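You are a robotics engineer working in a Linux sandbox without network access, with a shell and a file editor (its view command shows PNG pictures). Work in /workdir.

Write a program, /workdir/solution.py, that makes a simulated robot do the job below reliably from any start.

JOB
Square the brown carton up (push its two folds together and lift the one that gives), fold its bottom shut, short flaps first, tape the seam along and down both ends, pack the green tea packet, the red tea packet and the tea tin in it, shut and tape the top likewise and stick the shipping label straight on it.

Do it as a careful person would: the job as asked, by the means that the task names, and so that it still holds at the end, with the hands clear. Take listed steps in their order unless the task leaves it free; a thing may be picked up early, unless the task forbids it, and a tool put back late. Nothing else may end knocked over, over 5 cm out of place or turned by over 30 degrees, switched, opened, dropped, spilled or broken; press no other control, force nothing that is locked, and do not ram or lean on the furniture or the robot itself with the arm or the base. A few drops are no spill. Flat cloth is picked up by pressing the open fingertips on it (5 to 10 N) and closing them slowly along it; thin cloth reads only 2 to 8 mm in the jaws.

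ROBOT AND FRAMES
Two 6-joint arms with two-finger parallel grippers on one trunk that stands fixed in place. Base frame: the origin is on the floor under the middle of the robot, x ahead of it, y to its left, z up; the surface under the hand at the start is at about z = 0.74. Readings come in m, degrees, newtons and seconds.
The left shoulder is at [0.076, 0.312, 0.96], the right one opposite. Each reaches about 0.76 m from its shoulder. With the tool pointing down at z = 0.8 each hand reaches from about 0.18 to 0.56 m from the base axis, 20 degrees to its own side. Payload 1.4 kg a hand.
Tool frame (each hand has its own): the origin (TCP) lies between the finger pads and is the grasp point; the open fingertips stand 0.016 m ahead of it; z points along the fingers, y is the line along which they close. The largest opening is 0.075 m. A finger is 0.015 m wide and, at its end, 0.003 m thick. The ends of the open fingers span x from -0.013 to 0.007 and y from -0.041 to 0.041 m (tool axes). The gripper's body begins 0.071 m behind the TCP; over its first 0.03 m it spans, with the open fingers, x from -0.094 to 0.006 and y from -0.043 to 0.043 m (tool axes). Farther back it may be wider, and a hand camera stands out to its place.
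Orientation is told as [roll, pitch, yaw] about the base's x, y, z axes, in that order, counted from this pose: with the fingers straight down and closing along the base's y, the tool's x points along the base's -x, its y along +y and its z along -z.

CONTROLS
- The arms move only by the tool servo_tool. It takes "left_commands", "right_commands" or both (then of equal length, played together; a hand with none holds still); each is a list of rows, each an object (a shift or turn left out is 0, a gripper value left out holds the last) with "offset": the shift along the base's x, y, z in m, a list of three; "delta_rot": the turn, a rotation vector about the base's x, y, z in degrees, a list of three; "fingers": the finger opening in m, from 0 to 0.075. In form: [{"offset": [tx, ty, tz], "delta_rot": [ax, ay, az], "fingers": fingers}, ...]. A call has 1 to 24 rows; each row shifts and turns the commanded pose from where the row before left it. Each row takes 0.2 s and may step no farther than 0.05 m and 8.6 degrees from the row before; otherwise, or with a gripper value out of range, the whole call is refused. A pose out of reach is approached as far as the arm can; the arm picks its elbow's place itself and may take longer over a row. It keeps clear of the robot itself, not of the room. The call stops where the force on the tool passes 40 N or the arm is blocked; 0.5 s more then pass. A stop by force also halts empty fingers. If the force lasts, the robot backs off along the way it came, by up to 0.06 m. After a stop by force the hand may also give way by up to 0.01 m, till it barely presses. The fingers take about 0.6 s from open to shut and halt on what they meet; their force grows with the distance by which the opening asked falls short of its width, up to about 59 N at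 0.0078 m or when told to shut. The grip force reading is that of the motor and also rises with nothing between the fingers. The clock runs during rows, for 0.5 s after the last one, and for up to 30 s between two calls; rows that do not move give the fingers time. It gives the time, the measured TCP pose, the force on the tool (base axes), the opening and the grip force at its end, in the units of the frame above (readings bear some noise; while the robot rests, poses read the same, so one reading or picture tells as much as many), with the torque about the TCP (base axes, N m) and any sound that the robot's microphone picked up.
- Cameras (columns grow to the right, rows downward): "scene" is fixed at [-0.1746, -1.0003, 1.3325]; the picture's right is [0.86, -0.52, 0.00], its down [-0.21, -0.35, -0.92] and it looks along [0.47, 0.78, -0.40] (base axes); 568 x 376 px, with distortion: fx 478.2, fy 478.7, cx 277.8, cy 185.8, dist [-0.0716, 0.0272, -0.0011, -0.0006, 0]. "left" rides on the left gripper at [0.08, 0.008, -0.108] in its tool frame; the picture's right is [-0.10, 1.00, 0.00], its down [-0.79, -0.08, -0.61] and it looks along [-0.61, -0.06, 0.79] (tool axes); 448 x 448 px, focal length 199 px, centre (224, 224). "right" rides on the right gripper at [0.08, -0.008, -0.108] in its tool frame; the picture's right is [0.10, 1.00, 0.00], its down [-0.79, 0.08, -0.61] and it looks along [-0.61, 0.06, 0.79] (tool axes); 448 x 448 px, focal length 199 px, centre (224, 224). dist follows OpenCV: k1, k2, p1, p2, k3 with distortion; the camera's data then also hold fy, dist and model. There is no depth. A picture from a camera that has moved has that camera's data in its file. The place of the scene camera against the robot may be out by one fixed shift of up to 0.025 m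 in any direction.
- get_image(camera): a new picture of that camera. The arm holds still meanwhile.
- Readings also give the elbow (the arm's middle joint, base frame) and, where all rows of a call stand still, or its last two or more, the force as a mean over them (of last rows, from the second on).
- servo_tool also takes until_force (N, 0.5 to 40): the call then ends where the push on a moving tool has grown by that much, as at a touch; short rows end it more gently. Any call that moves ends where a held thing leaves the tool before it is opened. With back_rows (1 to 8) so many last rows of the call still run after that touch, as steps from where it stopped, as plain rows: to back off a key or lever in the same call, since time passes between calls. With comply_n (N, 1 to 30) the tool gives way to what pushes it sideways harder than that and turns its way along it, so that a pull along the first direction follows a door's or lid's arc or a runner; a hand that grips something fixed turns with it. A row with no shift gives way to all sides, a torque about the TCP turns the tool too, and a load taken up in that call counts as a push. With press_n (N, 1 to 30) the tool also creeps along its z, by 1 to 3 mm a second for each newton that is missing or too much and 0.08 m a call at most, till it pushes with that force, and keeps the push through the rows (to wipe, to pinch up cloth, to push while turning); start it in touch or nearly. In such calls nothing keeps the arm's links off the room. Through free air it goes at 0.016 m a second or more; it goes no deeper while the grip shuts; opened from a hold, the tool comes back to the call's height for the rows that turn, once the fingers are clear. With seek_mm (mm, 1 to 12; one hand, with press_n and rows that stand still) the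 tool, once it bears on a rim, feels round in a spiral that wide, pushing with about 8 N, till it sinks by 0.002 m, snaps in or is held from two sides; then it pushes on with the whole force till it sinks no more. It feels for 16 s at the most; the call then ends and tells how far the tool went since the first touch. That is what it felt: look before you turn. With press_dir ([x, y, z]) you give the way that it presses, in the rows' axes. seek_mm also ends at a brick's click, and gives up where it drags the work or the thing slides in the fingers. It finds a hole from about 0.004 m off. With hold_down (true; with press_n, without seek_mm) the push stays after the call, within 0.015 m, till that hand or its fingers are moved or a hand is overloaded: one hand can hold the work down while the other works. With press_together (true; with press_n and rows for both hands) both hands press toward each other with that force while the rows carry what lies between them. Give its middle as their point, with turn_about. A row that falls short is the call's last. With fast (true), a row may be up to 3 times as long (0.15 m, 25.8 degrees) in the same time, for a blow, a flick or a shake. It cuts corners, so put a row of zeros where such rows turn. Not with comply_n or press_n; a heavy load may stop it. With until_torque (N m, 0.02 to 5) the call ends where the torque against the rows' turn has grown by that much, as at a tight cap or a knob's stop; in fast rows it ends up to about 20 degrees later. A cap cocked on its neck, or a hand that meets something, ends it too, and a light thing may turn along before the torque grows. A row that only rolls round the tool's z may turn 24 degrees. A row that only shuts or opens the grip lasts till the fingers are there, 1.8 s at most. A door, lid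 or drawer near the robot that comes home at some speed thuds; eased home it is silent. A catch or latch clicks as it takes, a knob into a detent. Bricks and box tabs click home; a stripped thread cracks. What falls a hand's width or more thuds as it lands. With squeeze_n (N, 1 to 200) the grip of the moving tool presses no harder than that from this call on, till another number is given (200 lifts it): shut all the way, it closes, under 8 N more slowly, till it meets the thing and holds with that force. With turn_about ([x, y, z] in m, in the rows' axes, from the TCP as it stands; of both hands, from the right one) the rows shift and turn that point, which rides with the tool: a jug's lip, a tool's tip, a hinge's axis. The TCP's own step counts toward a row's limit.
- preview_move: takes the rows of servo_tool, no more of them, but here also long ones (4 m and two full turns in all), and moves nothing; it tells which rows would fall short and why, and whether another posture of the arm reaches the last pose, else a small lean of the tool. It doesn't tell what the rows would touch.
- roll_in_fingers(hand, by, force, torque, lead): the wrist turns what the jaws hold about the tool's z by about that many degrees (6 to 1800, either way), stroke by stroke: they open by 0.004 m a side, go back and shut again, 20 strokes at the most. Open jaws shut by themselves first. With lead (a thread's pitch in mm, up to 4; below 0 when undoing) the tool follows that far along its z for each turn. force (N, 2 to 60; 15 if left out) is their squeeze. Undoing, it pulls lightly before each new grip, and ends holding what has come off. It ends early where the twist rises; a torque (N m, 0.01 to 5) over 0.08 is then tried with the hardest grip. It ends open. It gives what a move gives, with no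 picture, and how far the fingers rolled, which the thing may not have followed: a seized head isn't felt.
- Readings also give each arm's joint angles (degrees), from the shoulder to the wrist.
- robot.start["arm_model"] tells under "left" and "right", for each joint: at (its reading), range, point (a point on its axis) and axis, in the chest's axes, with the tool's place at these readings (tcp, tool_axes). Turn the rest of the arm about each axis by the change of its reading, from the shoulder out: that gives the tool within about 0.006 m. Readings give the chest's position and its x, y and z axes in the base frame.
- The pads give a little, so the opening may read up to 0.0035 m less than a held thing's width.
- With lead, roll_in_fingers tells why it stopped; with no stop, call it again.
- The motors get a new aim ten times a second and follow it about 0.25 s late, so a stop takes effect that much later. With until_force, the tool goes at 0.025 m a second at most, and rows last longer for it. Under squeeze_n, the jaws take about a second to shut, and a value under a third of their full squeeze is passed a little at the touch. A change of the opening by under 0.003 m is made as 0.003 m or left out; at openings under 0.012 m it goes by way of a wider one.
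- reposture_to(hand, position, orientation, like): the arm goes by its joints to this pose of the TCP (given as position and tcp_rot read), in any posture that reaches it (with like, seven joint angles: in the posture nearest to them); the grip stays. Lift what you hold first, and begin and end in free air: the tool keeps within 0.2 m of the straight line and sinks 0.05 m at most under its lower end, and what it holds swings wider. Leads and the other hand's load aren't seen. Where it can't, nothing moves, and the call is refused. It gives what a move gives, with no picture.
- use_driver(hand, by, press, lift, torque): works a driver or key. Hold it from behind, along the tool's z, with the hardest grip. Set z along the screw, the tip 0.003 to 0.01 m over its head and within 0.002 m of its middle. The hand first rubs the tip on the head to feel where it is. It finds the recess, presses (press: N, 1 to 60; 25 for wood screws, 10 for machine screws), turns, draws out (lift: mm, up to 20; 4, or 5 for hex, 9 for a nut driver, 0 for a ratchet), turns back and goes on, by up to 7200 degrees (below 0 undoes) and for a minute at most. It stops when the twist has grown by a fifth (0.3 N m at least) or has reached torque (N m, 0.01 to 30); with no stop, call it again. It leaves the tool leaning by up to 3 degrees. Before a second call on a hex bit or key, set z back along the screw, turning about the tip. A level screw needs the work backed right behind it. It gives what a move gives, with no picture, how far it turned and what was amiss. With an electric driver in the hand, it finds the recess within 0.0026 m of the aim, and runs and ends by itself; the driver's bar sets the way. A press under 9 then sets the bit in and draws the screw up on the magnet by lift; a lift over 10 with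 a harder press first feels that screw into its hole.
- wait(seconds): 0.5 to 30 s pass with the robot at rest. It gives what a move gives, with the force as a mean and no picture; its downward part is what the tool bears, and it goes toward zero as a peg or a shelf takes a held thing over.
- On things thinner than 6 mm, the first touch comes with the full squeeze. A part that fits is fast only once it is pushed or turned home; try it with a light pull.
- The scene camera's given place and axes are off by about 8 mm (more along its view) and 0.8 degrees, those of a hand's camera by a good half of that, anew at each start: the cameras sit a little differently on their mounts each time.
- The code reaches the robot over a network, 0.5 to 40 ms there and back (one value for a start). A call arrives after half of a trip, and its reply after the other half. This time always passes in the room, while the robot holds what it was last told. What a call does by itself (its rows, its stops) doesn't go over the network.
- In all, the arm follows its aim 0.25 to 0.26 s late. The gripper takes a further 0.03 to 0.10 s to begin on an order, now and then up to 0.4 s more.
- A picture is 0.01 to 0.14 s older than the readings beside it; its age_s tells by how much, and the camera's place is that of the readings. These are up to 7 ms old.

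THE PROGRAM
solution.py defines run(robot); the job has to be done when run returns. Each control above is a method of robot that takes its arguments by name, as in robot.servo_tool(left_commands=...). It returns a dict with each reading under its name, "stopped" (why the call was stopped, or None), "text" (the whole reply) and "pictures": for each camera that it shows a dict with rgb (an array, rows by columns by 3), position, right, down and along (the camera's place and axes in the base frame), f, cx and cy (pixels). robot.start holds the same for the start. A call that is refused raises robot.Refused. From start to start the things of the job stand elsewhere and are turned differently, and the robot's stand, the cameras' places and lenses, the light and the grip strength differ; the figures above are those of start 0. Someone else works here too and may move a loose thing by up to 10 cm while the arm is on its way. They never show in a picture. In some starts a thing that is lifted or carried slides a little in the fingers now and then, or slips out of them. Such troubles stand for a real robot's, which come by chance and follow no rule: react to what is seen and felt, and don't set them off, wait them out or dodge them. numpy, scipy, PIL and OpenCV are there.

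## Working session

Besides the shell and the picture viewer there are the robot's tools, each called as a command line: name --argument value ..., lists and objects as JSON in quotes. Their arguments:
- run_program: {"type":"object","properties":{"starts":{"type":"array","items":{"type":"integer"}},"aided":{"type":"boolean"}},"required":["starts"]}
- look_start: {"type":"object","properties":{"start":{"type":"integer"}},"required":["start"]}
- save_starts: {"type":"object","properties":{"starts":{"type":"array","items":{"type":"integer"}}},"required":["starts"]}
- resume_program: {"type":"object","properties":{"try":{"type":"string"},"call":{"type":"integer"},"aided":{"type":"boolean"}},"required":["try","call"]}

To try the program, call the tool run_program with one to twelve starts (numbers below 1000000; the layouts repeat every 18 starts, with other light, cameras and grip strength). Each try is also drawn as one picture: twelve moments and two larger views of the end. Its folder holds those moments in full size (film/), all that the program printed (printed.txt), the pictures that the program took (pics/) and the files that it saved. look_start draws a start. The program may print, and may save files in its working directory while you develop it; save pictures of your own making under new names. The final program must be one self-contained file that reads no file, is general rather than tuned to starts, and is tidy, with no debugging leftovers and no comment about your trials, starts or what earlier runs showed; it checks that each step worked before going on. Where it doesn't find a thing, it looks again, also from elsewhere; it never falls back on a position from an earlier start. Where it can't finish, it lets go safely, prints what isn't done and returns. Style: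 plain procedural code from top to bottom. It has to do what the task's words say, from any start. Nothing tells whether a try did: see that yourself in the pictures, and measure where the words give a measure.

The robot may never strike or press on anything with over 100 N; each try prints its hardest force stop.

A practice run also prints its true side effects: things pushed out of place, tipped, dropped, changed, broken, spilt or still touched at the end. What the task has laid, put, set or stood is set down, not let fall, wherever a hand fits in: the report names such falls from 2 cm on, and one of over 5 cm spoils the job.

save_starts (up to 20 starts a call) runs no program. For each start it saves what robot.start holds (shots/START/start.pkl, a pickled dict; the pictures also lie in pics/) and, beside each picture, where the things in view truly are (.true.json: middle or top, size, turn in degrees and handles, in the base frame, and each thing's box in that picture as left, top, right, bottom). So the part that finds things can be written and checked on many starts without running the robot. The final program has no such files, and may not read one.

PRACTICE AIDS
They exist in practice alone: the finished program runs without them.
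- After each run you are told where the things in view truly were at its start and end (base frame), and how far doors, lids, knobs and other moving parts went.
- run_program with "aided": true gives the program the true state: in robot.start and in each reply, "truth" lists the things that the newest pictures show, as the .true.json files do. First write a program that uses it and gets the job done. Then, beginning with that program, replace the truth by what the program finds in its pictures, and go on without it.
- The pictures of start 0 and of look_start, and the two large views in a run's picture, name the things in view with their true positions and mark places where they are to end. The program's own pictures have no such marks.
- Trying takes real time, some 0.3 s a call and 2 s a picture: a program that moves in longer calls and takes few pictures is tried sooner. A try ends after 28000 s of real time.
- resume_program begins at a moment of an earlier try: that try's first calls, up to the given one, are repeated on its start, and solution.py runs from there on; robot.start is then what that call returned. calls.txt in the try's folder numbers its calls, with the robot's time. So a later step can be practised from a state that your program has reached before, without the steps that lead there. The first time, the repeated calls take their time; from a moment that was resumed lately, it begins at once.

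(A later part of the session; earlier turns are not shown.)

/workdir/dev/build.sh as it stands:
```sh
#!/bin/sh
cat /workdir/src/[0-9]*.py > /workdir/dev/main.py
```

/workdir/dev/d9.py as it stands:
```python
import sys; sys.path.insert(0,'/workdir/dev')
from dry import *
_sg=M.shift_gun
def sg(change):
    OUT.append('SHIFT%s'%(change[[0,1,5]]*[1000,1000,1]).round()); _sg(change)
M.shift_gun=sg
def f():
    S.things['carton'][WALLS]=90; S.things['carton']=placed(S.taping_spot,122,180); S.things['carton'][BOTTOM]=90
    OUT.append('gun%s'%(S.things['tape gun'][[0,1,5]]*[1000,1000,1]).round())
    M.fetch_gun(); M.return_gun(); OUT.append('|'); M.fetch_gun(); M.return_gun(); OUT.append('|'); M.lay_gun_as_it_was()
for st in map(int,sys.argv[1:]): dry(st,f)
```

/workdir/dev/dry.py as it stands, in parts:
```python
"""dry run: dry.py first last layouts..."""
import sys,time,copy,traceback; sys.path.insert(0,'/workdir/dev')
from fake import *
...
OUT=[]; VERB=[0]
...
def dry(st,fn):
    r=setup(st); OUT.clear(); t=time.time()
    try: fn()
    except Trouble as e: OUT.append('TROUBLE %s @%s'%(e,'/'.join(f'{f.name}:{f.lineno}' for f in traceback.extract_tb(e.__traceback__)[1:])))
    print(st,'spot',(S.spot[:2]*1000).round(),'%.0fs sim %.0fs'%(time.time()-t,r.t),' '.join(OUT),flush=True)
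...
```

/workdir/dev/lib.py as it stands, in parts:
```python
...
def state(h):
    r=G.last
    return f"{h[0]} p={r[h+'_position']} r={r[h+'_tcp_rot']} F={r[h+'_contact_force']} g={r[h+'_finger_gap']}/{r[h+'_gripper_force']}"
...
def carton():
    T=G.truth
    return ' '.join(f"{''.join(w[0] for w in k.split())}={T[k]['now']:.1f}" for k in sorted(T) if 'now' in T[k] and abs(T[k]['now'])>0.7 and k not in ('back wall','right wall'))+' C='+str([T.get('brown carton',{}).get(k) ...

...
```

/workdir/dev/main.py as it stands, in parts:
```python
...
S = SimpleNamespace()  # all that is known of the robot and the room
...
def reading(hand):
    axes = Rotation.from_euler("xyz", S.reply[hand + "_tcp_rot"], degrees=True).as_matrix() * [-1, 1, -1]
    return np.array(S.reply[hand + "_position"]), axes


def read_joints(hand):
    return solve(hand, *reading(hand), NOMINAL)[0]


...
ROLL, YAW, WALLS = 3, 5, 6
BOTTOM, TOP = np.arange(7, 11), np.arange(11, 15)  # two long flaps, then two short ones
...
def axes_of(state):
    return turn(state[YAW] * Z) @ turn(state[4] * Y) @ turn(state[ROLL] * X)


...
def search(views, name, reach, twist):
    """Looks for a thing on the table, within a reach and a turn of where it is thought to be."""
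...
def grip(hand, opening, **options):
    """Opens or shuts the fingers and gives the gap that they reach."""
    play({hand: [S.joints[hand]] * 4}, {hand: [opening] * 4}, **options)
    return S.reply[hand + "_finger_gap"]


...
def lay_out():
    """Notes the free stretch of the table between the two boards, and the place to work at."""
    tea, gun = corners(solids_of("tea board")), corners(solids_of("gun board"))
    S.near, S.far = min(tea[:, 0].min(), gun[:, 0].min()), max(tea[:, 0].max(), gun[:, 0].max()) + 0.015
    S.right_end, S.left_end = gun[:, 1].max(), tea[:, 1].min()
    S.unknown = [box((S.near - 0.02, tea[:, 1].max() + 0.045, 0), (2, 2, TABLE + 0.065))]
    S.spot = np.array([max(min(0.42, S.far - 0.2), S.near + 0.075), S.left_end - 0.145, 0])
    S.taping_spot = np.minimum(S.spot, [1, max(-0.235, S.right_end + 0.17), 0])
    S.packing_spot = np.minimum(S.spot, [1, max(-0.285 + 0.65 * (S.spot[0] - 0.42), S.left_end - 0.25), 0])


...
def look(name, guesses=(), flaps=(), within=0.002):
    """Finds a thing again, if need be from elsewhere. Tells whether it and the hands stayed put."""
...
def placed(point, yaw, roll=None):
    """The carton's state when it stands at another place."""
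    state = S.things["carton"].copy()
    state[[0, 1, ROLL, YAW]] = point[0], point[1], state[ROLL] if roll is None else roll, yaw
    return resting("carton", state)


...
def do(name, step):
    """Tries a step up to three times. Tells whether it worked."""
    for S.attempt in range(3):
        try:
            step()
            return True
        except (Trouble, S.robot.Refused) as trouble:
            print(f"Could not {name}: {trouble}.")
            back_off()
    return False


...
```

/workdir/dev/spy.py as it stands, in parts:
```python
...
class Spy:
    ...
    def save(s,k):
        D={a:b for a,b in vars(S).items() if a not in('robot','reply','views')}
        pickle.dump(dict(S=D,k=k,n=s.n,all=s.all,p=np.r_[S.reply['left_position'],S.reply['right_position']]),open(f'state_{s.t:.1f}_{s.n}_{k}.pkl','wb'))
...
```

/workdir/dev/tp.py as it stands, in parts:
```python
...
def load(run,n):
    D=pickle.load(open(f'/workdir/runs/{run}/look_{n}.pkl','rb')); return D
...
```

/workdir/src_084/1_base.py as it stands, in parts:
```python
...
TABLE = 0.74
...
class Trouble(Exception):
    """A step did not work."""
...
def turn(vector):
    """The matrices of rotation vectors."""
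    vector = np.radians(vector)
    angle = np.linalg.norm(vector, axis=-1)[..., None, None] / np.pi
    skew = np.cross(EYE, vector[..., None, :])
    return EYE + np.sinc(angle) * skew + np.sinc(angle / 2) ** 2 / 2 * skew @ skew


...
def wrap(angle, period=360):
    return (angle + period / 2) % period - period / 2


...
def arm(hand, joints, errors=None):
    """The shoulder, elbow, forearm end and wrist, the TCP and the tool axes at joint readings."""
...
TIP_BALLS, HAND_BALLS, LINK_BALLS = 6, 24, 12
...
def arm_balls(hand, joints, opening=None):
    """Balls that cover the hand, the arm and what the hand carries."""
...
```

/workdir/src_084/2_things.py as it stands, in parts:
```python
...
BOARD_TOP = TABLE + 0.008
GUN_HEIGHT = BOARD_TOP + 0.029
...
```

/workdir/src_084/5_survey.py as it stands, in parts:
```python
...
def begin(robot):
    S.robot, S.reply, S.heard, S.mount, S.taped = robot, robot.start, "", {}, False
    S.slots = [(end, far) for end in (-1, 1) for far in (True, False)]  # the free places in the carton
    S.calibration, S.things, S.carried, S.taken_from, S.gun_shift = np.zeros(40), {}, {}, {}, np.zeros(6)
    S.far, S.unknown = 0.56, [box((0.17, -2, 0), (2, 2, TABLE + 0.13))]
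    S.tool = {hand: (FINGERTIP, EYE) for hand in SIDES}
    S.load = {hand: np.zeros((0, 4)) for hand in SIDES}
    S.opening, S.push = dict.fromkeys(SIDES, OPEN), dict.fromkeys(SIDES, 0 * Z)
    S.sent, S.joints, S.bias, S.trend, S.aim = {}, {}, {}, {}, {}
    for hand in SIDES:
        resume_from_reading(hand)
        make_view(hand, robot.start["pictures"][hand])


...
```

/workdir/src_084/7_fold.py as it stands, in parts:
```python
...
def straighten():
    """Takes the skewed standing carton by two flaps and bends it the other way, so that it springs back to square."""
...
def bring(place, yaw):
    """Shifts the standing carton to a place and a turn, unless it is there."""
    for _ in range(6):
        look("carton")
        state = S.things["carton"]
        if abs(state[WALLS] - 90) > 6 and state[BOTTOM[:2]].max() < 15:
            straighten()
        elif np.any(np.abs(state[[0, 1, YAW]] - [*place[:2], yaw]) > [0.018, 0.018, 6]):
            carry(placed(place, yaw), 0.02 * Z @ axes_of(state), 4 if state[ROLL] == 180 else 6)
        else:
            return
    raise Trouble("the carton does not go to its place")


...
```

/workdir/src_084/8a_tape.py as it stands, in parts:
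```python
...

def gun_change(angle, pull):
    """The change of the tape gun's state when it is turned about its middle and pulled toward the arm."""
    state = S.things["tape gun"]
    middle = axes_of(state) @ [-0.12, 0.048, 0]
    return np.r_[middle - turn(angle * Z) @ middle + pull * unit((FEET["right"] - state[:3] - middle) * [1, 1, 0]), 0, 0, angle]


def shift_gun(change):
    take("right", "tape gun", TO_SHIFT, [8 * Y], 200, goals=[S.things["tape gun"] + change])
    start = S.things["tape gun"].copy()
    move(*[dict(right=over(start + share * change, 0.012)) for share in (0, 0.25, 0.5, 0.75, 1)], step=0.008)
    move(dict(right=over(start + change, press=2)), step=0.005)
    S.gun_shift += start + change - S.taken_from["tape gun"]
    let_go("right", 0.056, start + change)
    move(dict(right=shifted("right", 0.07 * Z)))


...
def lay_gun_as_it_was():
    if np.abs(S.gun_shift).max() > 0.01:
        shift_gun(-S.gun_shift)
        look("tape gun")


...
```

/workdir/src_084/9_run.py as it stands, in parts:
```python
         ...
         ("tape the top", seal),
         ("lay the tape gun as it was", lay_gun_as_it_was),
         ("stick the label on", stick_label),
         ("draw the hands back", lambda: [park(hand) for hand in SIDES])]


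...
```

View /tmp/a.png

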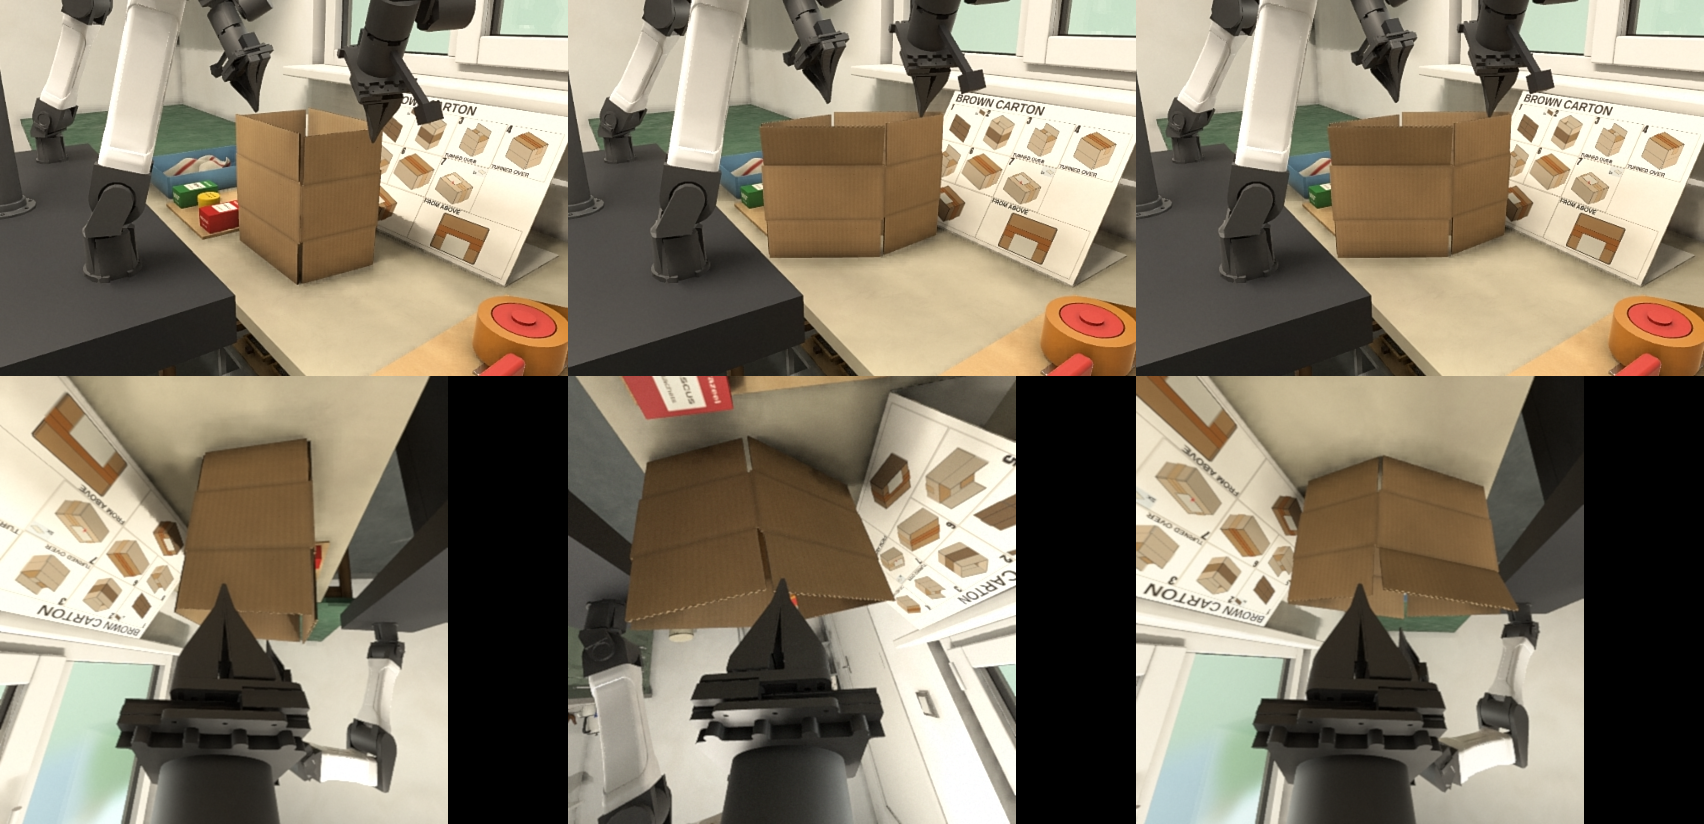

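```bash
cd /workdir; python - <<'E'
import glob,re
for d in sorted(glob.glob('/workdir/runs/0[5-8]*')):
    try: L=open(d+'/log.txt').read().split('\n')
    except: continue
    step=None; last=None; mode=None
    for l in L:
        m=re.search(r'=== step (\d+)',l)
        if m: step=int(m[1])
        m=re.search(r'look carton.*TRUE (.*?)\|',l)
        if m:
            if mode: print(d[-12:],step,mode,last,'->',m[1]); mode=None
            last=m[1]
        elif 'straighten/move' in l: mode='STRAIGHTEN'
        elif 'bring/carry/move' in l and step in (3,4): mode='carry'
        elif 'PRINT' in l and mode: mode+=' !'+l[-40:]
E
```

```text
/062_start25 3 carry (476 -137 866) r180 p0 y92.5 w83.7 [0 0 -0 0 -> (371 -140 866) r180 p-0 y91.5 w85.1 [0 0 -0 0
/062_start28 3 carry (423 -164 866) r180 p-0 y98.2 w82.0 [0 0 -0 0 -> (424 -166 866) r180 p0 y94.2 w85.6 [0 0 -0 0
/064_start36 3 carry (526 -94 866) r180 p-0 y91.9 w86.8 [0 0 -0 0 -> (430 -95 866) r180 p0 y90.9 w87.3 [0 0 -0 0
/064_start39 3 STRAIGHTEN (406 -192 866) r180 p-0 y81.5 w99.2 [0 0 -0 0 -> (407 -192 866) r180 p-0 y87.1 w88.8 [0 0 0 -0
/064_start40 3 carry (605 -287 866) r180 p-0 y92.3 w90.9 [0 0 -0 0 -> (480 -300 866) r180 p-0 y89.5 w89.8 [0 0 -0 0
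/064_start45 3 STRAIGHTEN (424 -230 866) r180 p0 y99.1 w80.2 [0 0 -0 0 -> (426 -231 866) r180 p-0 y93.5 w90.5 [0 0 -0 -0
/064_start48 3 STRAIGHTEN (429 -199 866) r180 p-0 y96.2 w82.7 [0 0 -0 0 -> (430 -201 866) r180 p-0 y92.5 w90.2 [0 0 0 -0
/064_start49 3 STRAIGHTEN (485 -184 866) r180 p0 y91.7 w83.1 [0 0 -0 0 -> (485 -186 866) r180 p0 y88.7 w89.9 [0 0 0 -1
/064_start49 3 carry (485 -186 866) r180 p-0 y88.6 w89.9 [0 0 0 -1 -> (383 -191 866) r180 p-0 y90.5 w89.9 [0 0 0 -1
/064_start53 3 STRAIGHTEN (431 -118 866) r180 p-0 y101.6 w77.2 [0 0 -0 0 -> (438 -121 866) r180 p-0 y95.2 w89.9 [0 0 -0 -0
/070_start38 3 carry (537 -93 866) r180 p0 y90.5 w89.0 [0 0 -0 0 -> (418 -92 866) r180 p-0 y91.9 w88.9 [0 0 -0 0
/071_start38 3 STRAIGHTEN (407 -96 866) r180 p0 y88.3 w96.2 [0 0 -0 0 -> (406 -100 866) r180 p-0 y92.9 w88.5 [0 0 -0 0
/072_start56 3 STRAIGHTEN (414 -95 866) r180 p-0 y119.3 w66.0 [0 0 -0 0 -> (419 -99 866) r180 p-0 y107.1 w91.7 [0 0 0 0
/072_start56 3 carry (419 -99 866) r180 p-0 y107.1 w91.7 [0 0 0 0 -> (415 -96 866) r180 p-0 y93.6 w86.1 [0 0 0 0
/072_start56 3 STRAIGHTEN (415 -96 866) r180 p-0 y93.6 w86.1 [0 0 0 0 -> (410 -107 866) r180 p-0 y100.2 w84.3 [0 0 -0 -0
/072_start56 3 carry (410 -107 866) r180 p-0 y100.2 w84.3 [0 0 -0 -0 -> (417 -95 866) r180 p-0 y91.2 w89.5 [0 0 -0 -0
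/072_start58 3 STRAIGHTEN (473 -300 866) r180 p0 y87.3 w97.1 [0 0 0 0 -> (474 -304 866) r180 p0 y93.0 w87.5 [0 0 -1 1
/072_start67 3 STRAIGHTEN (369 -193 866) r180 p-0 y86.0 w97.8 [0 0 -0 0 -> (368 -194 866) r180 p-0 y91.5 w87.9 [0 0 -1 -0
/076_start74 3 STRAIGHTEN (394 -96 866) r180 p-0 y115.4 w65.9 [0 0 0 0 -> (397 -100 866) r180 p-0 y103.4 w90.0 [0 0 -0 1
/076_start74 3 carry (397 -100 866) r180 p-0 y103.4 w90.0 [0 0 -0 1 -> (415 -94 866) r180 p-0 y91.5 w89.3 [0 0 -0 1
/076_start76 3 STRAIGHTEN (497 -304 866) r180 p0 y72.5 w99.7 [0 0 1 -0 -> (485 -315 866) r180 p-0 y71.8 w93.9 [-1 0 -1 -1
/076_start76 3 carry (485 -315 866) r180 p-0 y71.8 w93.9 [-1 0 -1 -1 -> (477 -300 866) r180 p-0 y90.1 w87.0 [-1 0 -1 -1
/076_start77 3 STRAIGHTEN (377 -105 866) r180 p-0 y112.4 w66.5 [0 0 -0 0 -> (385 -108 866) r180 p-0 y99.9 w90.3 [0 0 -0 -1
/076_start77 3 carry (385 -108 866) r180 p-0 y99.9 w90.3 [0 0 -0 -1 -> (418 -106 866) r180 p0 y91.1 w88.7 [0 0 -0 -1
/076_start84 3 STRAIGHTEN (416 -201 866) r180 p0 y84.6 w97.9 [0 0 -0 0 -> (420 -197 866) r180 p0 y89.9 w88.5 [0 0 -1 1
/079_start90 3 carry (336 -69 864) r178 p-0 y79.5 w90.2 [0 0 -0 0 -> (425 -93 866) r180 p-0 y89.7 w91.0 [0 0 -0 0
/079_start98 3 STRAIGHTEN (411 -97 866) r180 p-0 y96.6 w82.4 [0 0 -0 0 -> (415 -100 866) r180 p-0 y92.5 w90.5 [0 0 -0 0
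081_start129 3 STRAIGHTEN (420 -193 866) r180 p0 y85.1 w97.2 [0 0 -0 0 -> (423 -189 866) r180 p0 y89.6 w88.8 [0 0 -1 1
081_start130 3 STRAIGHTEN (485 -303 866) r180 p0 y76.7 w96.9 [0 0 0 0 -> (479 -306 866) r180 p-0 y80.0 w90.4 [-1 0 -1 1
081_start130 3 carry (479 -306 866) r180 p-0 y80.0 w90.4 [-1 0 -1 1 -> (477 -299 866) r180 p-0 y90.6 w85.6 [-1 0 -1 1
```

```bash
cd /workdir; cat > dev/d10.py <<'E'
import sys; sys.path.insert(0,'/workdir/dev')
from dry import *
VERB[0]=1
_sg=M.shift_gun
def sg(change):
    OUT.append('SHIFT%s'%(change[[0,1,5]]*[1000,1000,1]).round()); _sg(change); OUT.append('tilt%.0f'%np.degrees(np.arccos(-reading('right')[1][2,2])))
M.shift_gun=sg
_t=M.take
def t2(*a,**k):
    _t(*a,**k); OUT.append('q%s'%read_joints('right').round())
M.take=t2
def f():
    S.things['carton'][WALLS]=90; S.things['carton']=placed(S.taping_spot,122,360); S.things['carton'][BOTTOM]=90;S.things['carton'][TOP]=90
    g=S.things['tape gun']; new=np.array([.610,-.494,g[2]-0.003,0,0,45]); S.gun_shift=(new-g)*[1,1,0,0,0,1]; S.things['tape gun']=new
    M.lay_gun_as_it_was(); OUT.append(str(S.things['tape gun'].round(3)))
dry(4,f)
E
echo before; python dev/d10.py
python - <<'E'
import sys; sys.path.insert(0,'/workdir/dev'); from e import *
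sub('8a_tape.py','''    if np.abs(S.gun_shift).max() > 0.01:
        shift_gun(-S.gun_shift)
        look("tape gun")
''','''    """Undoes the shifts of the tape gun, in strides that the hand can follow with one grip."""
    for strides in range(int(np.linalg.norm(S.gun_shift[:2]) / 0.11) + 1, 0, -1):
        if np.abs(S.gun_shift).max() > 0.01:
            shift_gun(-S.gun_shift / strides)
            look("tape gun")
''')
sub('7_fold.py','''        if abs(state[WALLS] - 90) > 6 and state[BOTTOM[:2]].max() < 15:
            straighten()''','''        still_open = state[BOTTOM[:2]].max() < 15 and state[BOTTOM[2:]].min() < 65
        if still_open and not 86.2 < state[WALLS] < 95.2:  # skewed, its short flaps would jam on the long ones
            straighten()''')
sub('9_run.py','''         ("lay the tape gun as it was", lay_gun_as_it_was),
         ("stick the label on", stick_label),
''','''         ("stick the label on", stick_label),
         ("lay the tape gun as it was", lay_gun_as_it_was),
''')
E
sh dev/build.sh; echo after; python dev/d10.py; sed -n '/def label\|def stick_label\|# ---.*label/,$p' src/8b_pack.py
```

```text
before
4 spot [ 480. -297.] 1s sim 24s SHIFT[ 125. -254.  -44.] take:c9{} grip:r[sp22 room-3 arm576] q[-50.  67.  57.  64. 137. -96.] grip:r[sp14 room-0 arm578] tilt45 [ 0.735 -0.748  0.774  0.     0.     1.446]
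after
4 spot [ 480. -297.] 1s sim 50s SHIFT[ 42. -85. -15.] take:c0{} q[-42.  61.  61.  59. 115. -86.] tilt24 SHIFT[ 42. -85. -15.] take:c3{} q[-48.  67.  54.  53. 128. -75.] tilt36 SHIFT[ 42. -85. -15.] take:c9{4r:tape g-7(b22)} grip:r[sp30 room-2 arm577] q[-50.  69.  55.  35. 132. -56.] grip:r[sp14 room1 arm578] tilt45 [ 0.735 -0.748  0.774  0.     0.     1.446]
# ---------------------------------------------------------------- labelling

DABS = ((0.043, 0.024), (0.043, -0.024), (0, -0.024), (0, 0.024), (-0.043, 0.024), (-0.043, -0.024))


def peeling(back, rise, opening=None):
    """The label is so far back from and above its place on the feeder."""
    state = S.things["feeder"]
    return {S.holder: Aim(state[:3] + axes_of(state) @ [-back, 0, 0.073 + rise], axes_of(state), 0 * Z, opening)}


def label_place():
    centre, along, across = carton_axes()
    return np.r_[centre + 0.03 * across + (LONG_HINGE + CARD) * Z, 0, 0, heading(-SIDES[S.holder] * along)]


def laying(ahead, rise):
    """The label's held end is so far ahead of and above its place on the carton. Held from the side, it hangs askew."""
    aim = over(label_place(), rise)
    return {S.holder: aim._replace(point=aim.point + aim.axes @ [ahead, -0.25 * rise * (S.holder == "right"), 0])}


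def dabbing(hand, x, y, rise, press=0):
    """A hand's shut fingertips are over this point of the label."""
    state, (tilt, twist) = label_place(), (30, 73) if hand == "right" else (45, 175)
    axes = pointing(tilt, S.things["carton"][YAW] - twist, 0)
    return {hand: Aim(state[:3] + axes_of(state) @ [x, y, rise], axes, -press * Z, 0)}


def fetch_label():
    """Takes the label by its free end: from the front, or from the side where the feeder faces away."""
    def plan():
        return [peeling(0.06, 0.03, 0.03), peeling(0.04, 0, 0.03), peeling(0, 0, 0.03), peeling(0.08, 0.04, 0), peeling(0.11, 0.12)]

    look("feeder", within=0.008)
    facing = abs(wrap(S.things["feeder"][YAW])) < 90
    S.holder, tip, toward = ("left", np.array([-0.043, 0, 0]), 0) if facing else ("right", np.array([-0.05, 0.019, 0]), -100)
    moments, leeway = plan() + [laying(0.018, 0.11), laying(0, 0.015)], {S.holder: [4 * X] if facing else [3 * Z]}
    _, tools = min((adapt(moments, leeway, {S.holder: gripping(tip, pointing(66, toward, roll))}) for roll in (90, -90)), key=lambda pair: pair[0])
    _, before, at, *away = approach(plan, {S.holder: []}, "feeder", tools)
    move(before)
    settle(S.holder)
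    creep(S.holder, at[S.holder])
    S.things["label"] = state_of(*at[S.holder][:2])
    hold(S.holder, "label", 200, 0.7)
    move(away[0], step=0.004)
    move(away[1], step=0.01)


def label_on_feeder():
    label = solids_of("feeder")[1]
    view = glance("left", label.centre, 0.25)
    points = label.centre + 0.5 * rim(label.half, False)[:, :3] @ label.axes.T
    return pixel(colour_map(view, "white"), project(view, points)).mean() > 0.4


def lay_label():
    """Lays the label's free end down, and presses it with the other hand while the holding one lets go."""
    other = OTHER[S.holder]
    approach(lambda: [laying(0.018, 0.11) | dabbing(other, 0.1, 0, 0.1), laying(0, 0.015) | dabbing(other, 0.02, 0, 0)],
             {S.holder: [], other: ANY_WAY})
    move(laying(0.018, 0.085), step=0.01)
    settle(S.holder)
    move(*[laying(*stage) for stage in ((0.018, 0.065), (0.015, 0.05), (0.008, 0.035), (0.003, 0.022), (0, 0.014))], step=0.005)
    move(dabbing(other, 0.025, 0, 0.025))
    settle(other)
    move(dabbing(other, 0.02, 0, 0, 8), step=0.006)
    let_go(S.holder, 0.012, label_place())
    move(laying(-0.048, 0.024), step=0.004)
    move(laying(-0.1, 0.08), step=0.01)
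    park(S.holder)
    move(dabbing(other, 0.02, 0, 0.015), step=0.008)


def dab_label():
    """The right hand dabs the label on, from its free end to the one that was held."""
    turn_hands([dabbing("right", x, y, 0) for x, y in DABS], {"right": ANY_WAY})
    if S.holder == "right":
        move(dict(left=shifted("left", 0.04 * Z)), step=0.012)
        park("left")
        travel(dabbing("right", 0.02, 0, 0.05))
        settle("right")
    for x, y in DABS:
        move(dabbing("right", x, y, 0.012))
        move(*[dabbing("right", x, y, *stage) for stage in ((0, 6), (0, 6), (0.012, 0))], step=0.006)
    withdraw(["right"], 0.1)


def stick_label():
    if not S.carried and (not S.attempt or label_on_feeder()):
        S.things.pop("label", None)
        fetch_label()
    if S.carried:
        lay_label()
        dab_label()
    if "label" not in S.things:
        raise Trouble("the label was not found")
    look("label")
    miss = S.things["label"] - label_place()
    if np.linalg.norm(miss[:3]) > 0.025 or abs(wrap(miss[YAW], 180)) > 6:
        raise Trouble("the label is not straight on the carton")
```

```bash
cd /workdir; cat >> dev/d10.py <<'E'
def t3(*a,**k):
    _t(*a,**k); b=arm_balls('right',read_joints('right'))[:HAND_BALLS]
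    k=np.argsort(b[:,2]-b[:,3])[:5]; print([(int(i),(b[i]*1000).round().tolist()) for i in k], 'TIP',TIP_BALLS,HAND_BALLS,'gun',S.things['tape gun'].round(3), TABLE,BOARD_TOP,GUN_HEIGHT)
M.take=t3
dry(4,f)
E
python dev/d10.py; sed -n 190,222p src/1_base.py; grep -n "tape gun" src/2_things.py | head
```

```text
4 spot [ 480. -297.] 1s sim 50s SHIFT[ 42. -85. -15.] take:c0{} q[-42.  61.  61.  59. 115. -86.] tilt24 SHIFT[ 42. -85. -15.] take:c3{} q[-48.  67.  54.  53. 128. -75.] tilt36 SHIFT[ 42. -85. -15.] take:c9{4r:tape g-7(b22)} grip:r[sp30 room-2 arm577] q[-50.  69.  55.  35. 132. -56.] grip:r[sp14 room1 arm578] tilt45 [ 0.735 -0.748  0.774  0.     0.     1.446]
[(1, [443.0, -592.0, 759.0, 6.0]), (0, [461.0, -610.0, 759.0, 6.0]), (3, [441.0, -593.0, 773.0, 10.0]), (2, [460.0, -612.0, 773.0, 10.0]), (5, [438.0, -593.0, 793.0, 14.0])] TIP 6 24 gun [ 0.61  -0.494  0.774  0.     0.    45.   ] 0.74 0.748 0.777
[(1, [465.0, -633.0, 759.0, 6.0]), (0, [477.0, -654.0, 759.0, 6.0]), (3, [460.0, -635.0, 771.0, 10.0]), (2, [473.0, -658.0, 771.0, 10.0]), (5, [453.0, -636.0, 790.0, 14.0])] TIP 6 24 gun [ 0.652 -0.579  0.774  0.     0.    30.482] 0.74 0.748 0.777
[(1, [498.0, -669.0, 758.0, 6.0]), (0, [505.0, -693.0, 758.0, 6.0]), (22, [353.0, -714.0, 775.0, 19.0]), (21, [358.0, -731.0, 775.0, 19.0]), (3, [491.0, -670.0, 770.0, 10.0])] TIP 6 24 gun [ 0.693 -0.663  0.774  0.     0.    15.964] 0.74 0.748 0.777
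4 spot [ 480. -297.] 1s sim 50s SHIFT[ 42. -85. -15.] take:c0{} tilt24 SHIFT[ 42. -85. -15.] take:c3{} tilt36 SHIFT[ 42. -85. -15.] take:c9{4r:tape g-7(b22)} grip:r[sp30 room-2 arm577] tilt45 [ 0.735 -0.748  0.774  0.     0.     1.446]
TIP_BALLS, HAND_BALLS, LINK_BALLS = 6, 24, 12


def hand_balls(opening):
    finger = [(-0.002, 0.002, 0.010, 0.006), (-0.006, 0.003, -0.003, 0.010), (-0.013, 0.005, -0.022, 0.014),
              (-0.004, 0.009, -0.052, 0.015), (-0.035, 0.009, -0.055, 0.015)]
    balls = [(x, side * (opening / 2 + y), z, radius) for x, y, z, radius in finger for side in (-1, 1)]
    balls += [(x, y, -0.087, 0.02) for x in (-0.075, -0.044, -0.013) for y in (-0.025, 0.025)]
    balls += [(-0.044, 0, z, 0.035) for z in (-0.12, -0.155, -0.19)]
    balls += [(0.015, 0, -0.115, 0.012), (0.05, 0, -0.115, 0.012), (0.086, -0.009, -0.115, 0.019), (0.086, 0.009, -0.115, 0.019)]
    return np.array(balls)


def arm_balls(hand, joints, opening=None):
    """Balls that cover the hand, the arm and what the hand carries."""
    points, tcp, axes = arm(hand, joints)
    local = np.vstack([hand_balls(S.opening[hand] if opening is None else opening), [0, 0, 0, 0.035], S.load[hand]])
    centres = [tcp[..., None, :] + local[:, :3] @ np.swapaxes(axes, -1, -2)]
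    centres[0][..., HAND_BALLS - 1, :] = points[-1] - 0.066 * swing(axes[..., 0], -axes[..., 1], joints[..., 5:])
    radii = list(local[:, 3])
    points.insert(2, points[1] + FOREARM_OFFSET * swing(Z, swing(X, Y, joints[..., :1]), joints[..., 1:2] + joints[..., 2:3] - 90))
    for start, end, count, radius in zip(points, points[1:], (4, 1, 5, 2), (0.045, 0.045, 0.04, 0.04)):
        share = np.linspace(0, 1, count + 1)[1:, None]
        centres.append(start[..., None, :] + share * (end - start)[..., None, :])
        radii += [radius] * count
    centres = np.concatenate(centres, -2)
    return np.concatenate([centres, np.broadcast_to(radii, centres.shape[:-1])[..., None]], -1)


def arms_gap(first, second):
    """The gap between two arms' balls. The robot keeps a gripper's body and its load farther off the other arm."""
    gap = ball_gap(first, second)
    for balls, links in ((first, second[..., -LINK_BALLS:, :]), (second, first[..., -LINK_BALLS:, :])):
11:GRIPPED = {"green tea packet": 0.051, "red tea packet": 0.051, "tea tin": 0.049, "tape gun": 0.021, "label": 0,  # the fingers' gap
30:    "tape gun": [box((-0.29, 0.0255, -0.019), (-0.166, 0.0465, 0.0155), "red"),  # the handle; the roller is the origin
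```

```bash
cd /workdir; python - <<'E'
from PIL import Image
import json
r='/workdir/runs/084_start148/pics/'
out=Image.new('RGB',(1500,830))
for i,n in enumerate(['1039_scene','1044_scene','1057_scene']):
    out.paste(Image.open(r+n+'.png').convert('RGB').crop((68,0,568,376)),(500*i,0))
for i,n in enumerate(['1041_right','1046_right','1059_right']):
    out.paste(Image.open(r+n+'.png').convert('RGB'),(500*i,380)); j=json.load(open(r+n+'.json')); print(n,j['position'],j['along'],j['down'])
out.save('/tmp/a.png')
E
```

```text
1041_right [0.3015, -0.6876, 0.8708] [0.8961, 0.4376, -0.0754] [0.0551, 0.0588, 0.9967]
1046_right [0.3185, -0.7066, 0.8699] [0.8022, 0.5928, -0.071] [0.0476, 0.0552, 0.9974]
1059_right [0.3192, -0.7099, 0.838] [0.7872, 0.6045, 0.1224] [-0.1104, -0.0573, 0.9923]
```

View /tmp/a.png

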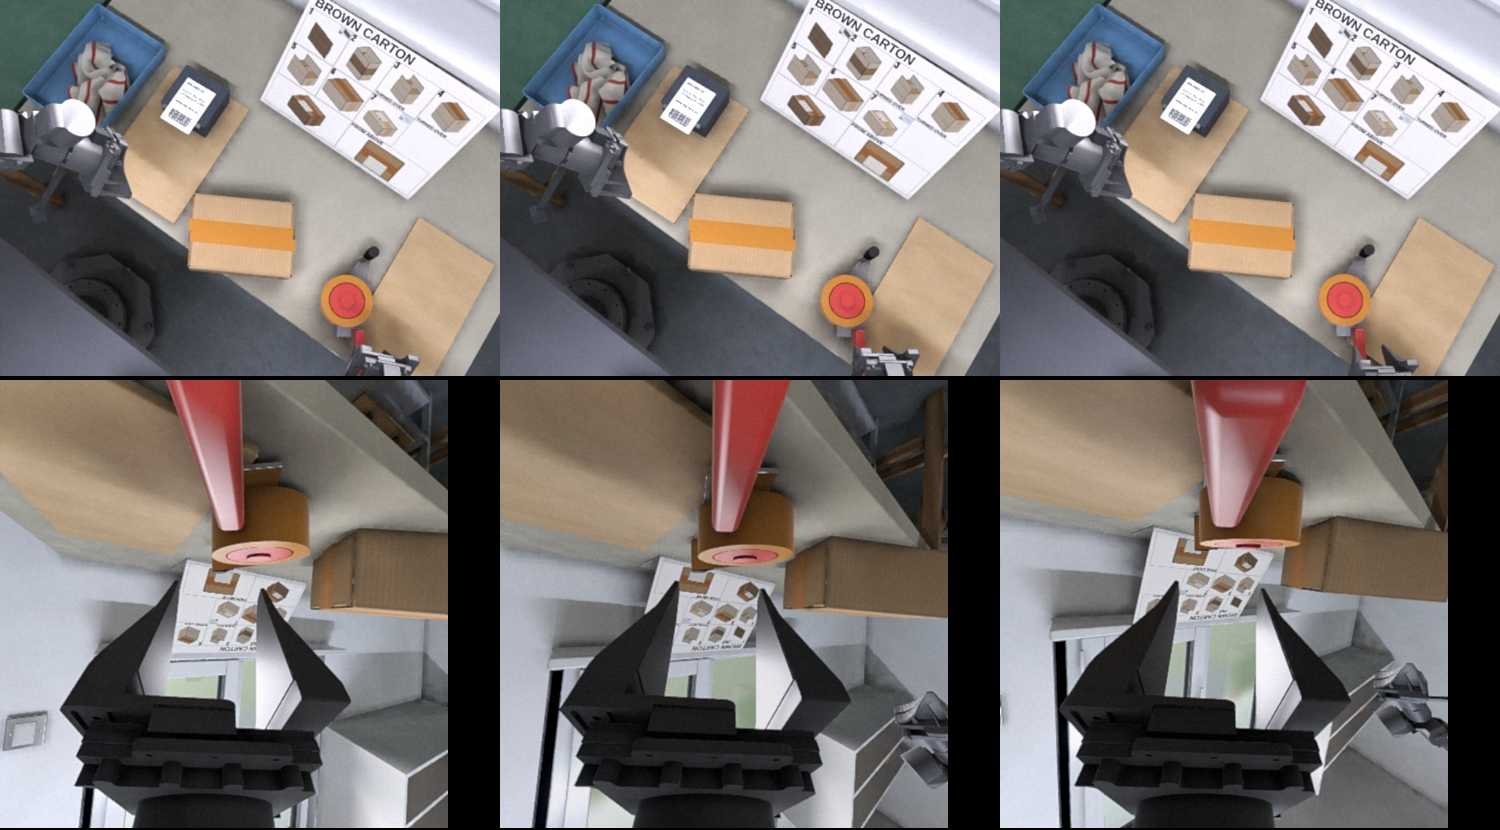

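```bash
cd /workdir; python - <<'E'
import sys; sys.path.insert(0,'/workdir/dev'); from e import *
sub('8a_tape.py','''    """Undoes the shifts of the tape gun, in strides that the hand can follow with one grip."""
    for strides in range(int(np.linalg.norm(S.gun_shift[:2]) / 0.11) + 1, 0, -1):
        if np.abs(S.gun_shift).max() > 0.01:
            shift_gun(-S.gun_shift / strides)
            look("tape gun")
''','''    """Takes a shifted tape gun back to its first place, in strides that the hand can follow with one grip."""
    for _ in range(5):
        look("tape gun", within=0.008)
        change = wrap(S.homes.get("tape gun", S.things["tape gun"]) - S.things["tape gun"])
        distance = np.linalg.norm(change[:2] + (turn(change[YAW] * Z) - EYE)[:2] @ gun_middle())
        if distance < 0.03 and abs(change[YAW]) < 9:
            return
        shift_gun(change / np.ceil(np.linalg.norm(change[:2]) / 0.11))
    raise Trouble("the tape gun does not go to its place")
''')
sub('8a_tape.py','''def gun_change(angle, pull):
    """The change of the tape gun's state when it is turned about its middle and pulled toward the arm."""
    state = S.things["tape gun"]
    middle = axes_of(state) @ [-0.12, 0.048, 0]
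''','''def gun_middle():
    """The way from the tape gun's roller to its middle."""
    return axes_of(S.things["tape gun"]) @ [-0.12, 0.048, 0]


def gun_change(angle, pull):
    """The change of the tape gun's state when it is turned about its middle and pulled toward the arm."""
    state, middle = S.things["tape gun"], gun_middle()
''')
sub('8a_tape.py','''    S.gun_shift += start + change - S.taken_from["tape gun"]
''','''    S.homes.setdefault("tape gun", S.taken_from["tape gun"])
''')
sub('5_survey.py','S.taken_from, S.gun_shift = np.zeros(40), {}, {}, {}, np.zeros(6)','S.taken_from, S.homes = np.zeros(40), {}, {}, {}, {}')
E
grep -n gun_shift src/*.py; sed -n 66,68p src/1_base.py; sed -i 's/S.gun_shift=(new-g)\*\[1,1,0,0,0,1\]/S.homes["tape gun"]=g.copy()/' dev/d10.py; sh dev/build.sh; python dev/d10.py | head -1; sh dev/all.sh dev/d9.py 330
```

```text
def wrap(angle, period=360):
    return (angle + period / 2) % period - period / 2

4 spot [ 480. -297.] 1s sim 50s SHIFT[ 42. -85. -15.] take:c0{} q[-42.  61.  61.  59. 116. -86.] tilt24 SHIFT[ 42. -85. -15.] take:c3{} q[-48.  67.  54.  53. 128. -75.] tilt36 SHIFT[ 42. -85. -15.] take:c9{4r:tape g-7(b22)} grip:r[sp30 room-2 arm577] q[-50.  69.  55.  35. 132. -56.] grip:r[sp14 room1 arm577] tilt45 [ 0.735 -0.748  0.777  0.     0.     1.446]
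0 spot [420. -96.] 2s sim 86s gun[ 639. -534.    9.] SHIFT[ 3. 34. 15.] | | SHIFT[ -3. -34. -15.]
1 spot [ 420. -197.] 2s sim 86s gun[ 574. -650.   -1.] SHIFT[ 9. 33. 15.] | | SHIFT[ -9. -33. -15.]
2 spot [420. -93.] 2s sim 87s gun[ 589. -540.   -2.] SHIFT[11. 66. 30.] | | SHIFT[-11. -66. -30.]
3 spot [ 420. -186.] 2s sim 86s gun[ 589. -633.    5.] SHIFT[ 6. 33. 15.] | | SHIFT[ -6. -33. -15.]
4 spot [ 480. -297.] 4s sim 122s gun[ 735. -748.    1.] SHIFT[-69.  64.   5.] take:c10{4r:tape g1(b6)} grip:r[sp19 room-4 arm577] SHIFT[-44.  69.  15.] | | SHIFT[ 57. -66. -10.] SHIFT[ 57. -66. -10.] take:c9{4r:tape g-21(b22)} grip:r[sp40 room-2 arm575]
5 spot [ 420. -103.] 2s sim 88s gun[ 652. -536.    4.] SHIFT[ 3. 67. 30.] | | SHIFT[ -3. -67. -30.]
6 spot [ 420. -246.] 2s sim 87s gun[ 581. -687.   -1.] SHIFT[ 9. 33. 15.] | | SHIFT[ -9. -33. -15.]
7 spot [ 370. -141.] 2s sim 86s gun[ 526. -595.    2.] SHIFT[ 7. 33. 15.] | | SHIFT[ -7. -33. -15.]
16 spot [414. -97.] 2s sim 86s gun[ 571. -542.    6.] SHIFT[ 5. 33. 15.] | | SHIFT[ -5. -33. -15.]
8 spot [ 420. -103.] 2s sim 86s gun[ 633. -548.    2.] SHIFT[ 7. 56. 25.] | | SHIFT[ -7. -56. -25.]
9 spot [ 425. -229.] 2s sim 87s gun[ 689. -632.    8.] SHIFT[-22.  49.  15.] | | SHIFT[ 22. -49. -15.]
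10 spot [ 412. -166.] 2s sim 86s gun[ 561. -621.   -5.] SHIFT[13. 43. 20.] | | SHIFT[-13. -43. -20.]
11 spot [ 424. -148.] 2s sim 88s gun[ 686. -601.   -2.] SHIFT[-17.  79.  30.] | | SHIFT[ 17. -79. -30.]
12 spot [ 420. -195.] 2s sim 86s gun[ 595. -639.    1.] SHIFT[ 8. 33. 15.] | | SHIFT[ -8. -33. -15.]
13 spot [ 382. -191.] 2s sim 85s gun[ 539. -652.   -0.] SHIFT[ 7. 22. 10.] | | SHIFT[ -7. -22. -10.]
14 spot [ 439. -161.] 2s sim 88s gun[ 674. -601.   -2.] SHIFT[10. 66. 30.] | | SHIFT[-10. -66. -30.]
15 spot [ 420. -143.] 2s sim 86s gun[ 592. -589.    6.] SHIFT[ 5. 33. 15.] | | SHIFT[ -5. -33. -15.]
17 spot [ 419. -111.] 2s sim 86s gun[ 573. -551.   -2.] SHIFT[11. 55. 25.] | | SHIFT[-11. -55. -25.]Traceback (most recent call last):
  File "/workdir/dev/d10.py", line 21, in <module>
    dry(4,f)
    ~~~^^^^^
  File "/workdir/dev/dry.py", line 53, in dry
    print(st,'spot',(S.spot[:2]*1000).round(),'%.0fs sim %.0fs'%(time.time()-t,r.t),' '.join(OUT),flush=True)
    ~~~~~^^^^^^^^^^^^^^^^^^^^^^^^^^^^^^^^^^^^^^^^^^^^^^^^^^^^^^^^^^^^^^^^^^^^^^^^^^^^^^^^^^^^^^^^^^^^^^^^^^^^
BrokenPipeError: [Errno 32] Broken pipe
Exception ignored on flushing sys.stdout:
BrokenPipeError: [Errno 32] Broken pipe
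```

```bash
cd /workdir; python - <<'E'
import sys; sys.path.insert(0,'/workdir/dev'); from e import *
sub('8a_tape.py','''    S.homes.setdefault("tape gun", S.taken_from["tape gun"])
''','')
sub('8a_tape.py','wrap(S.homes.get("tape gun", S.things["tape gun"]) - S.things["tape gun"])','wrap(S.gun_home - S.things["tape gun"])')
sub('5_survey.py','S.taken_from, S.homes = np.zeros(40), {}, {}, {}, {}','S.taken_from = np.zeros(40), {}, {}, {}')
sub('5_survey.py','''    """Notes the free stretch of the table between the two boards, and the place to work at."""
''','''    """Notes the tape gun's place, the free stretch of the table between the two boards, and the places to work at."""
    S.gun_home = S.things["tape gun"].copy()
''')
sub('9_run.py','''    """Tries a step up to three times. Tells whether it worked."""
    for S.attempt in range(3):''','''    """Tries a step up to four times. Tells whether it worked."""
    for S.attempt in range(4):''')
E
grep -n "S.attempt\|homes\|gun_shift" src/*.py; K=13,16 sh dev/all.sh dev/d2.py 330 | sh dev/f.sh; python -m pyflakes dev/main.py 2>&1 | head
```

```text
src/6_square.py:189:    if S.attempt:
src/7_fold.py:169:    if S.attempt:
src/7_fold.py:220:    if S.attempt:
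src/8a_tape.py:265:    if S.attempt:
src/8b_pack.py:125:    end, far = sorted(S.slots, key=lambda place: adapt(lowering(name, *place), {"right": []})[0] - 60 * place[1])[S.attempt // 2]
src/8b_pack.py:140:        if S.attempt:
src/8b_pack.py:242:    if not S.carried and (not S.attempt or label_on_feeder()):
src/9_run.py:22:    for S.attempt in range(4):
0 spot [420. -96.] #13 PLINTH carry:l 3
1 spot [ 420. -197.]
2 spot [420. -93.]
3 spot [ 420. -186.] #13 PLINTH carry:l 3
4 spot [ 480. -297.] #13 carry:c9{} take:c10{4r:tape g1(b6)} grip:r[sp19 room-4 arm139] #15 take:c9{4r:tape g-21(b22)} grip:r[sp40 room-2 arm575]
5 spot [ 420. -103.] #13 PLINTH carry:l 3
6 spot [ 420. -246.] #13 PLINTH carry:l 3
7 spot [ 370. -141.] #13 carry:c5{}
16 spot [414. -97.] #13 PLINTH carry:l 2
8 spot [ 420. -103.]
9 spot [ 425. -229.]
10 spot [ 412. -166.] #13 PLINTH carry:l 2
11 spot [ 424. -148.]
12 spot [ 420. -195.] #13 PLINTH carry:l 2
13 spot [ 382. -191.] #13 carry:c4{}
14 spot [ 439. -161.]
15 spot [ 420. -143.] #13 PLINTH carry:l 2
17 spot [ 419. -111.] #13 PLINTH carry:l 3
python3.13: No module named pyflakes
```

```bash
cd /workdir; sh dev/build.sh; cp dev/main.py dev/main_086.py; cp -r src src_086; cp dev/main_086.py solution.py; python -c "import solution; print('ok')"; diff dev/main_084.py solution.py
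```

```text
ok
1025c1025
<     S.calibration, S.things, S.carried, S.taken_from, S.gun_shift = np.zeros(40), {}, {}, {}, np.zeros(6)
---
>     S.calibration, S.things, S.carried, S.taken_from = np.zeros(40), {}, {}, {}
1103c1103,1104
<     """Notes the free stretch of the table between the two boards, and the place to work at."""
---
>     """Notes the tape gun's place, the free stretch of the table between the two boards, and the places to work at."""
>     S.gun_home = S.things["tape gun"].copy()
1553c1554,1555
<         if abs(state[WALLS] - 90) > 6 and state[BOTTOM[:2]].max() < 15:
---
>         still_open = state[BOTTOM[:2]].max() < 15 and state[BOTTOM[2:]].min() < 65
>         if still_open and not 86.2 < state[WALLS] < 95.2:  # skewed, its short flaps would jam on the long ones
1744a1747,1751
> def gun_middle():
>     """The way from the tape gun's roller to its middle."""
>     return axes_of(S.things["tape gun"]) @ [-0.12, 0.048, 0]
> 
> 
1747,1748c1754
<     state = S.things["tape gun"]
<     middle = axes_of(state) @ [-0.12, 0.048, 0]
---
>     state, middle = S.things["tape gun"], gun_middle()
1757d1762
<     S.gun_shift += start + change - S.taken_from["tape gun"]
1781,1783c1786,1794
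<     if np.abs(S.gun_shift).max() > 0.01:
<         shift_gun(-S.gun_shift)
<         look("tape gun")
---
>     """Takes a shifted tape gun back to its first place, in strides that the hand can follow with one grip."""
>     for _ in range(5):
>         look("tape gun", within=0.008)
>         change = wrap(S.gun_home - S.things["tape gun"])
>         distance = np.linalg.norm(change[:2] + (turn(change[YAW] * Z) - EYE)[:2] @ gun_middle())
>         if distance < 0.03 and abs(change[YAW]) < 9:
>             return
>         shift_gun(change / np.ceil(np.linalg.norm(change[:2]) / 0.11))
>     raise Trouble("the tape gun does not go to its place")
2211d2221
<          ("lay the tape gun as it was", lay_gun_as_it_was),
2212a2223
>          ("lay the tape gun as it was", lay_gun_as_it_was),
2217,2218c2228,2229
<     """Tries a step up to three times. Tells whether it worked."""
<     for S.attempt in range(3):
---
>     """Tries a step up to four times. Tells whether it worked."""
>     for S.attempt in range(4):
```

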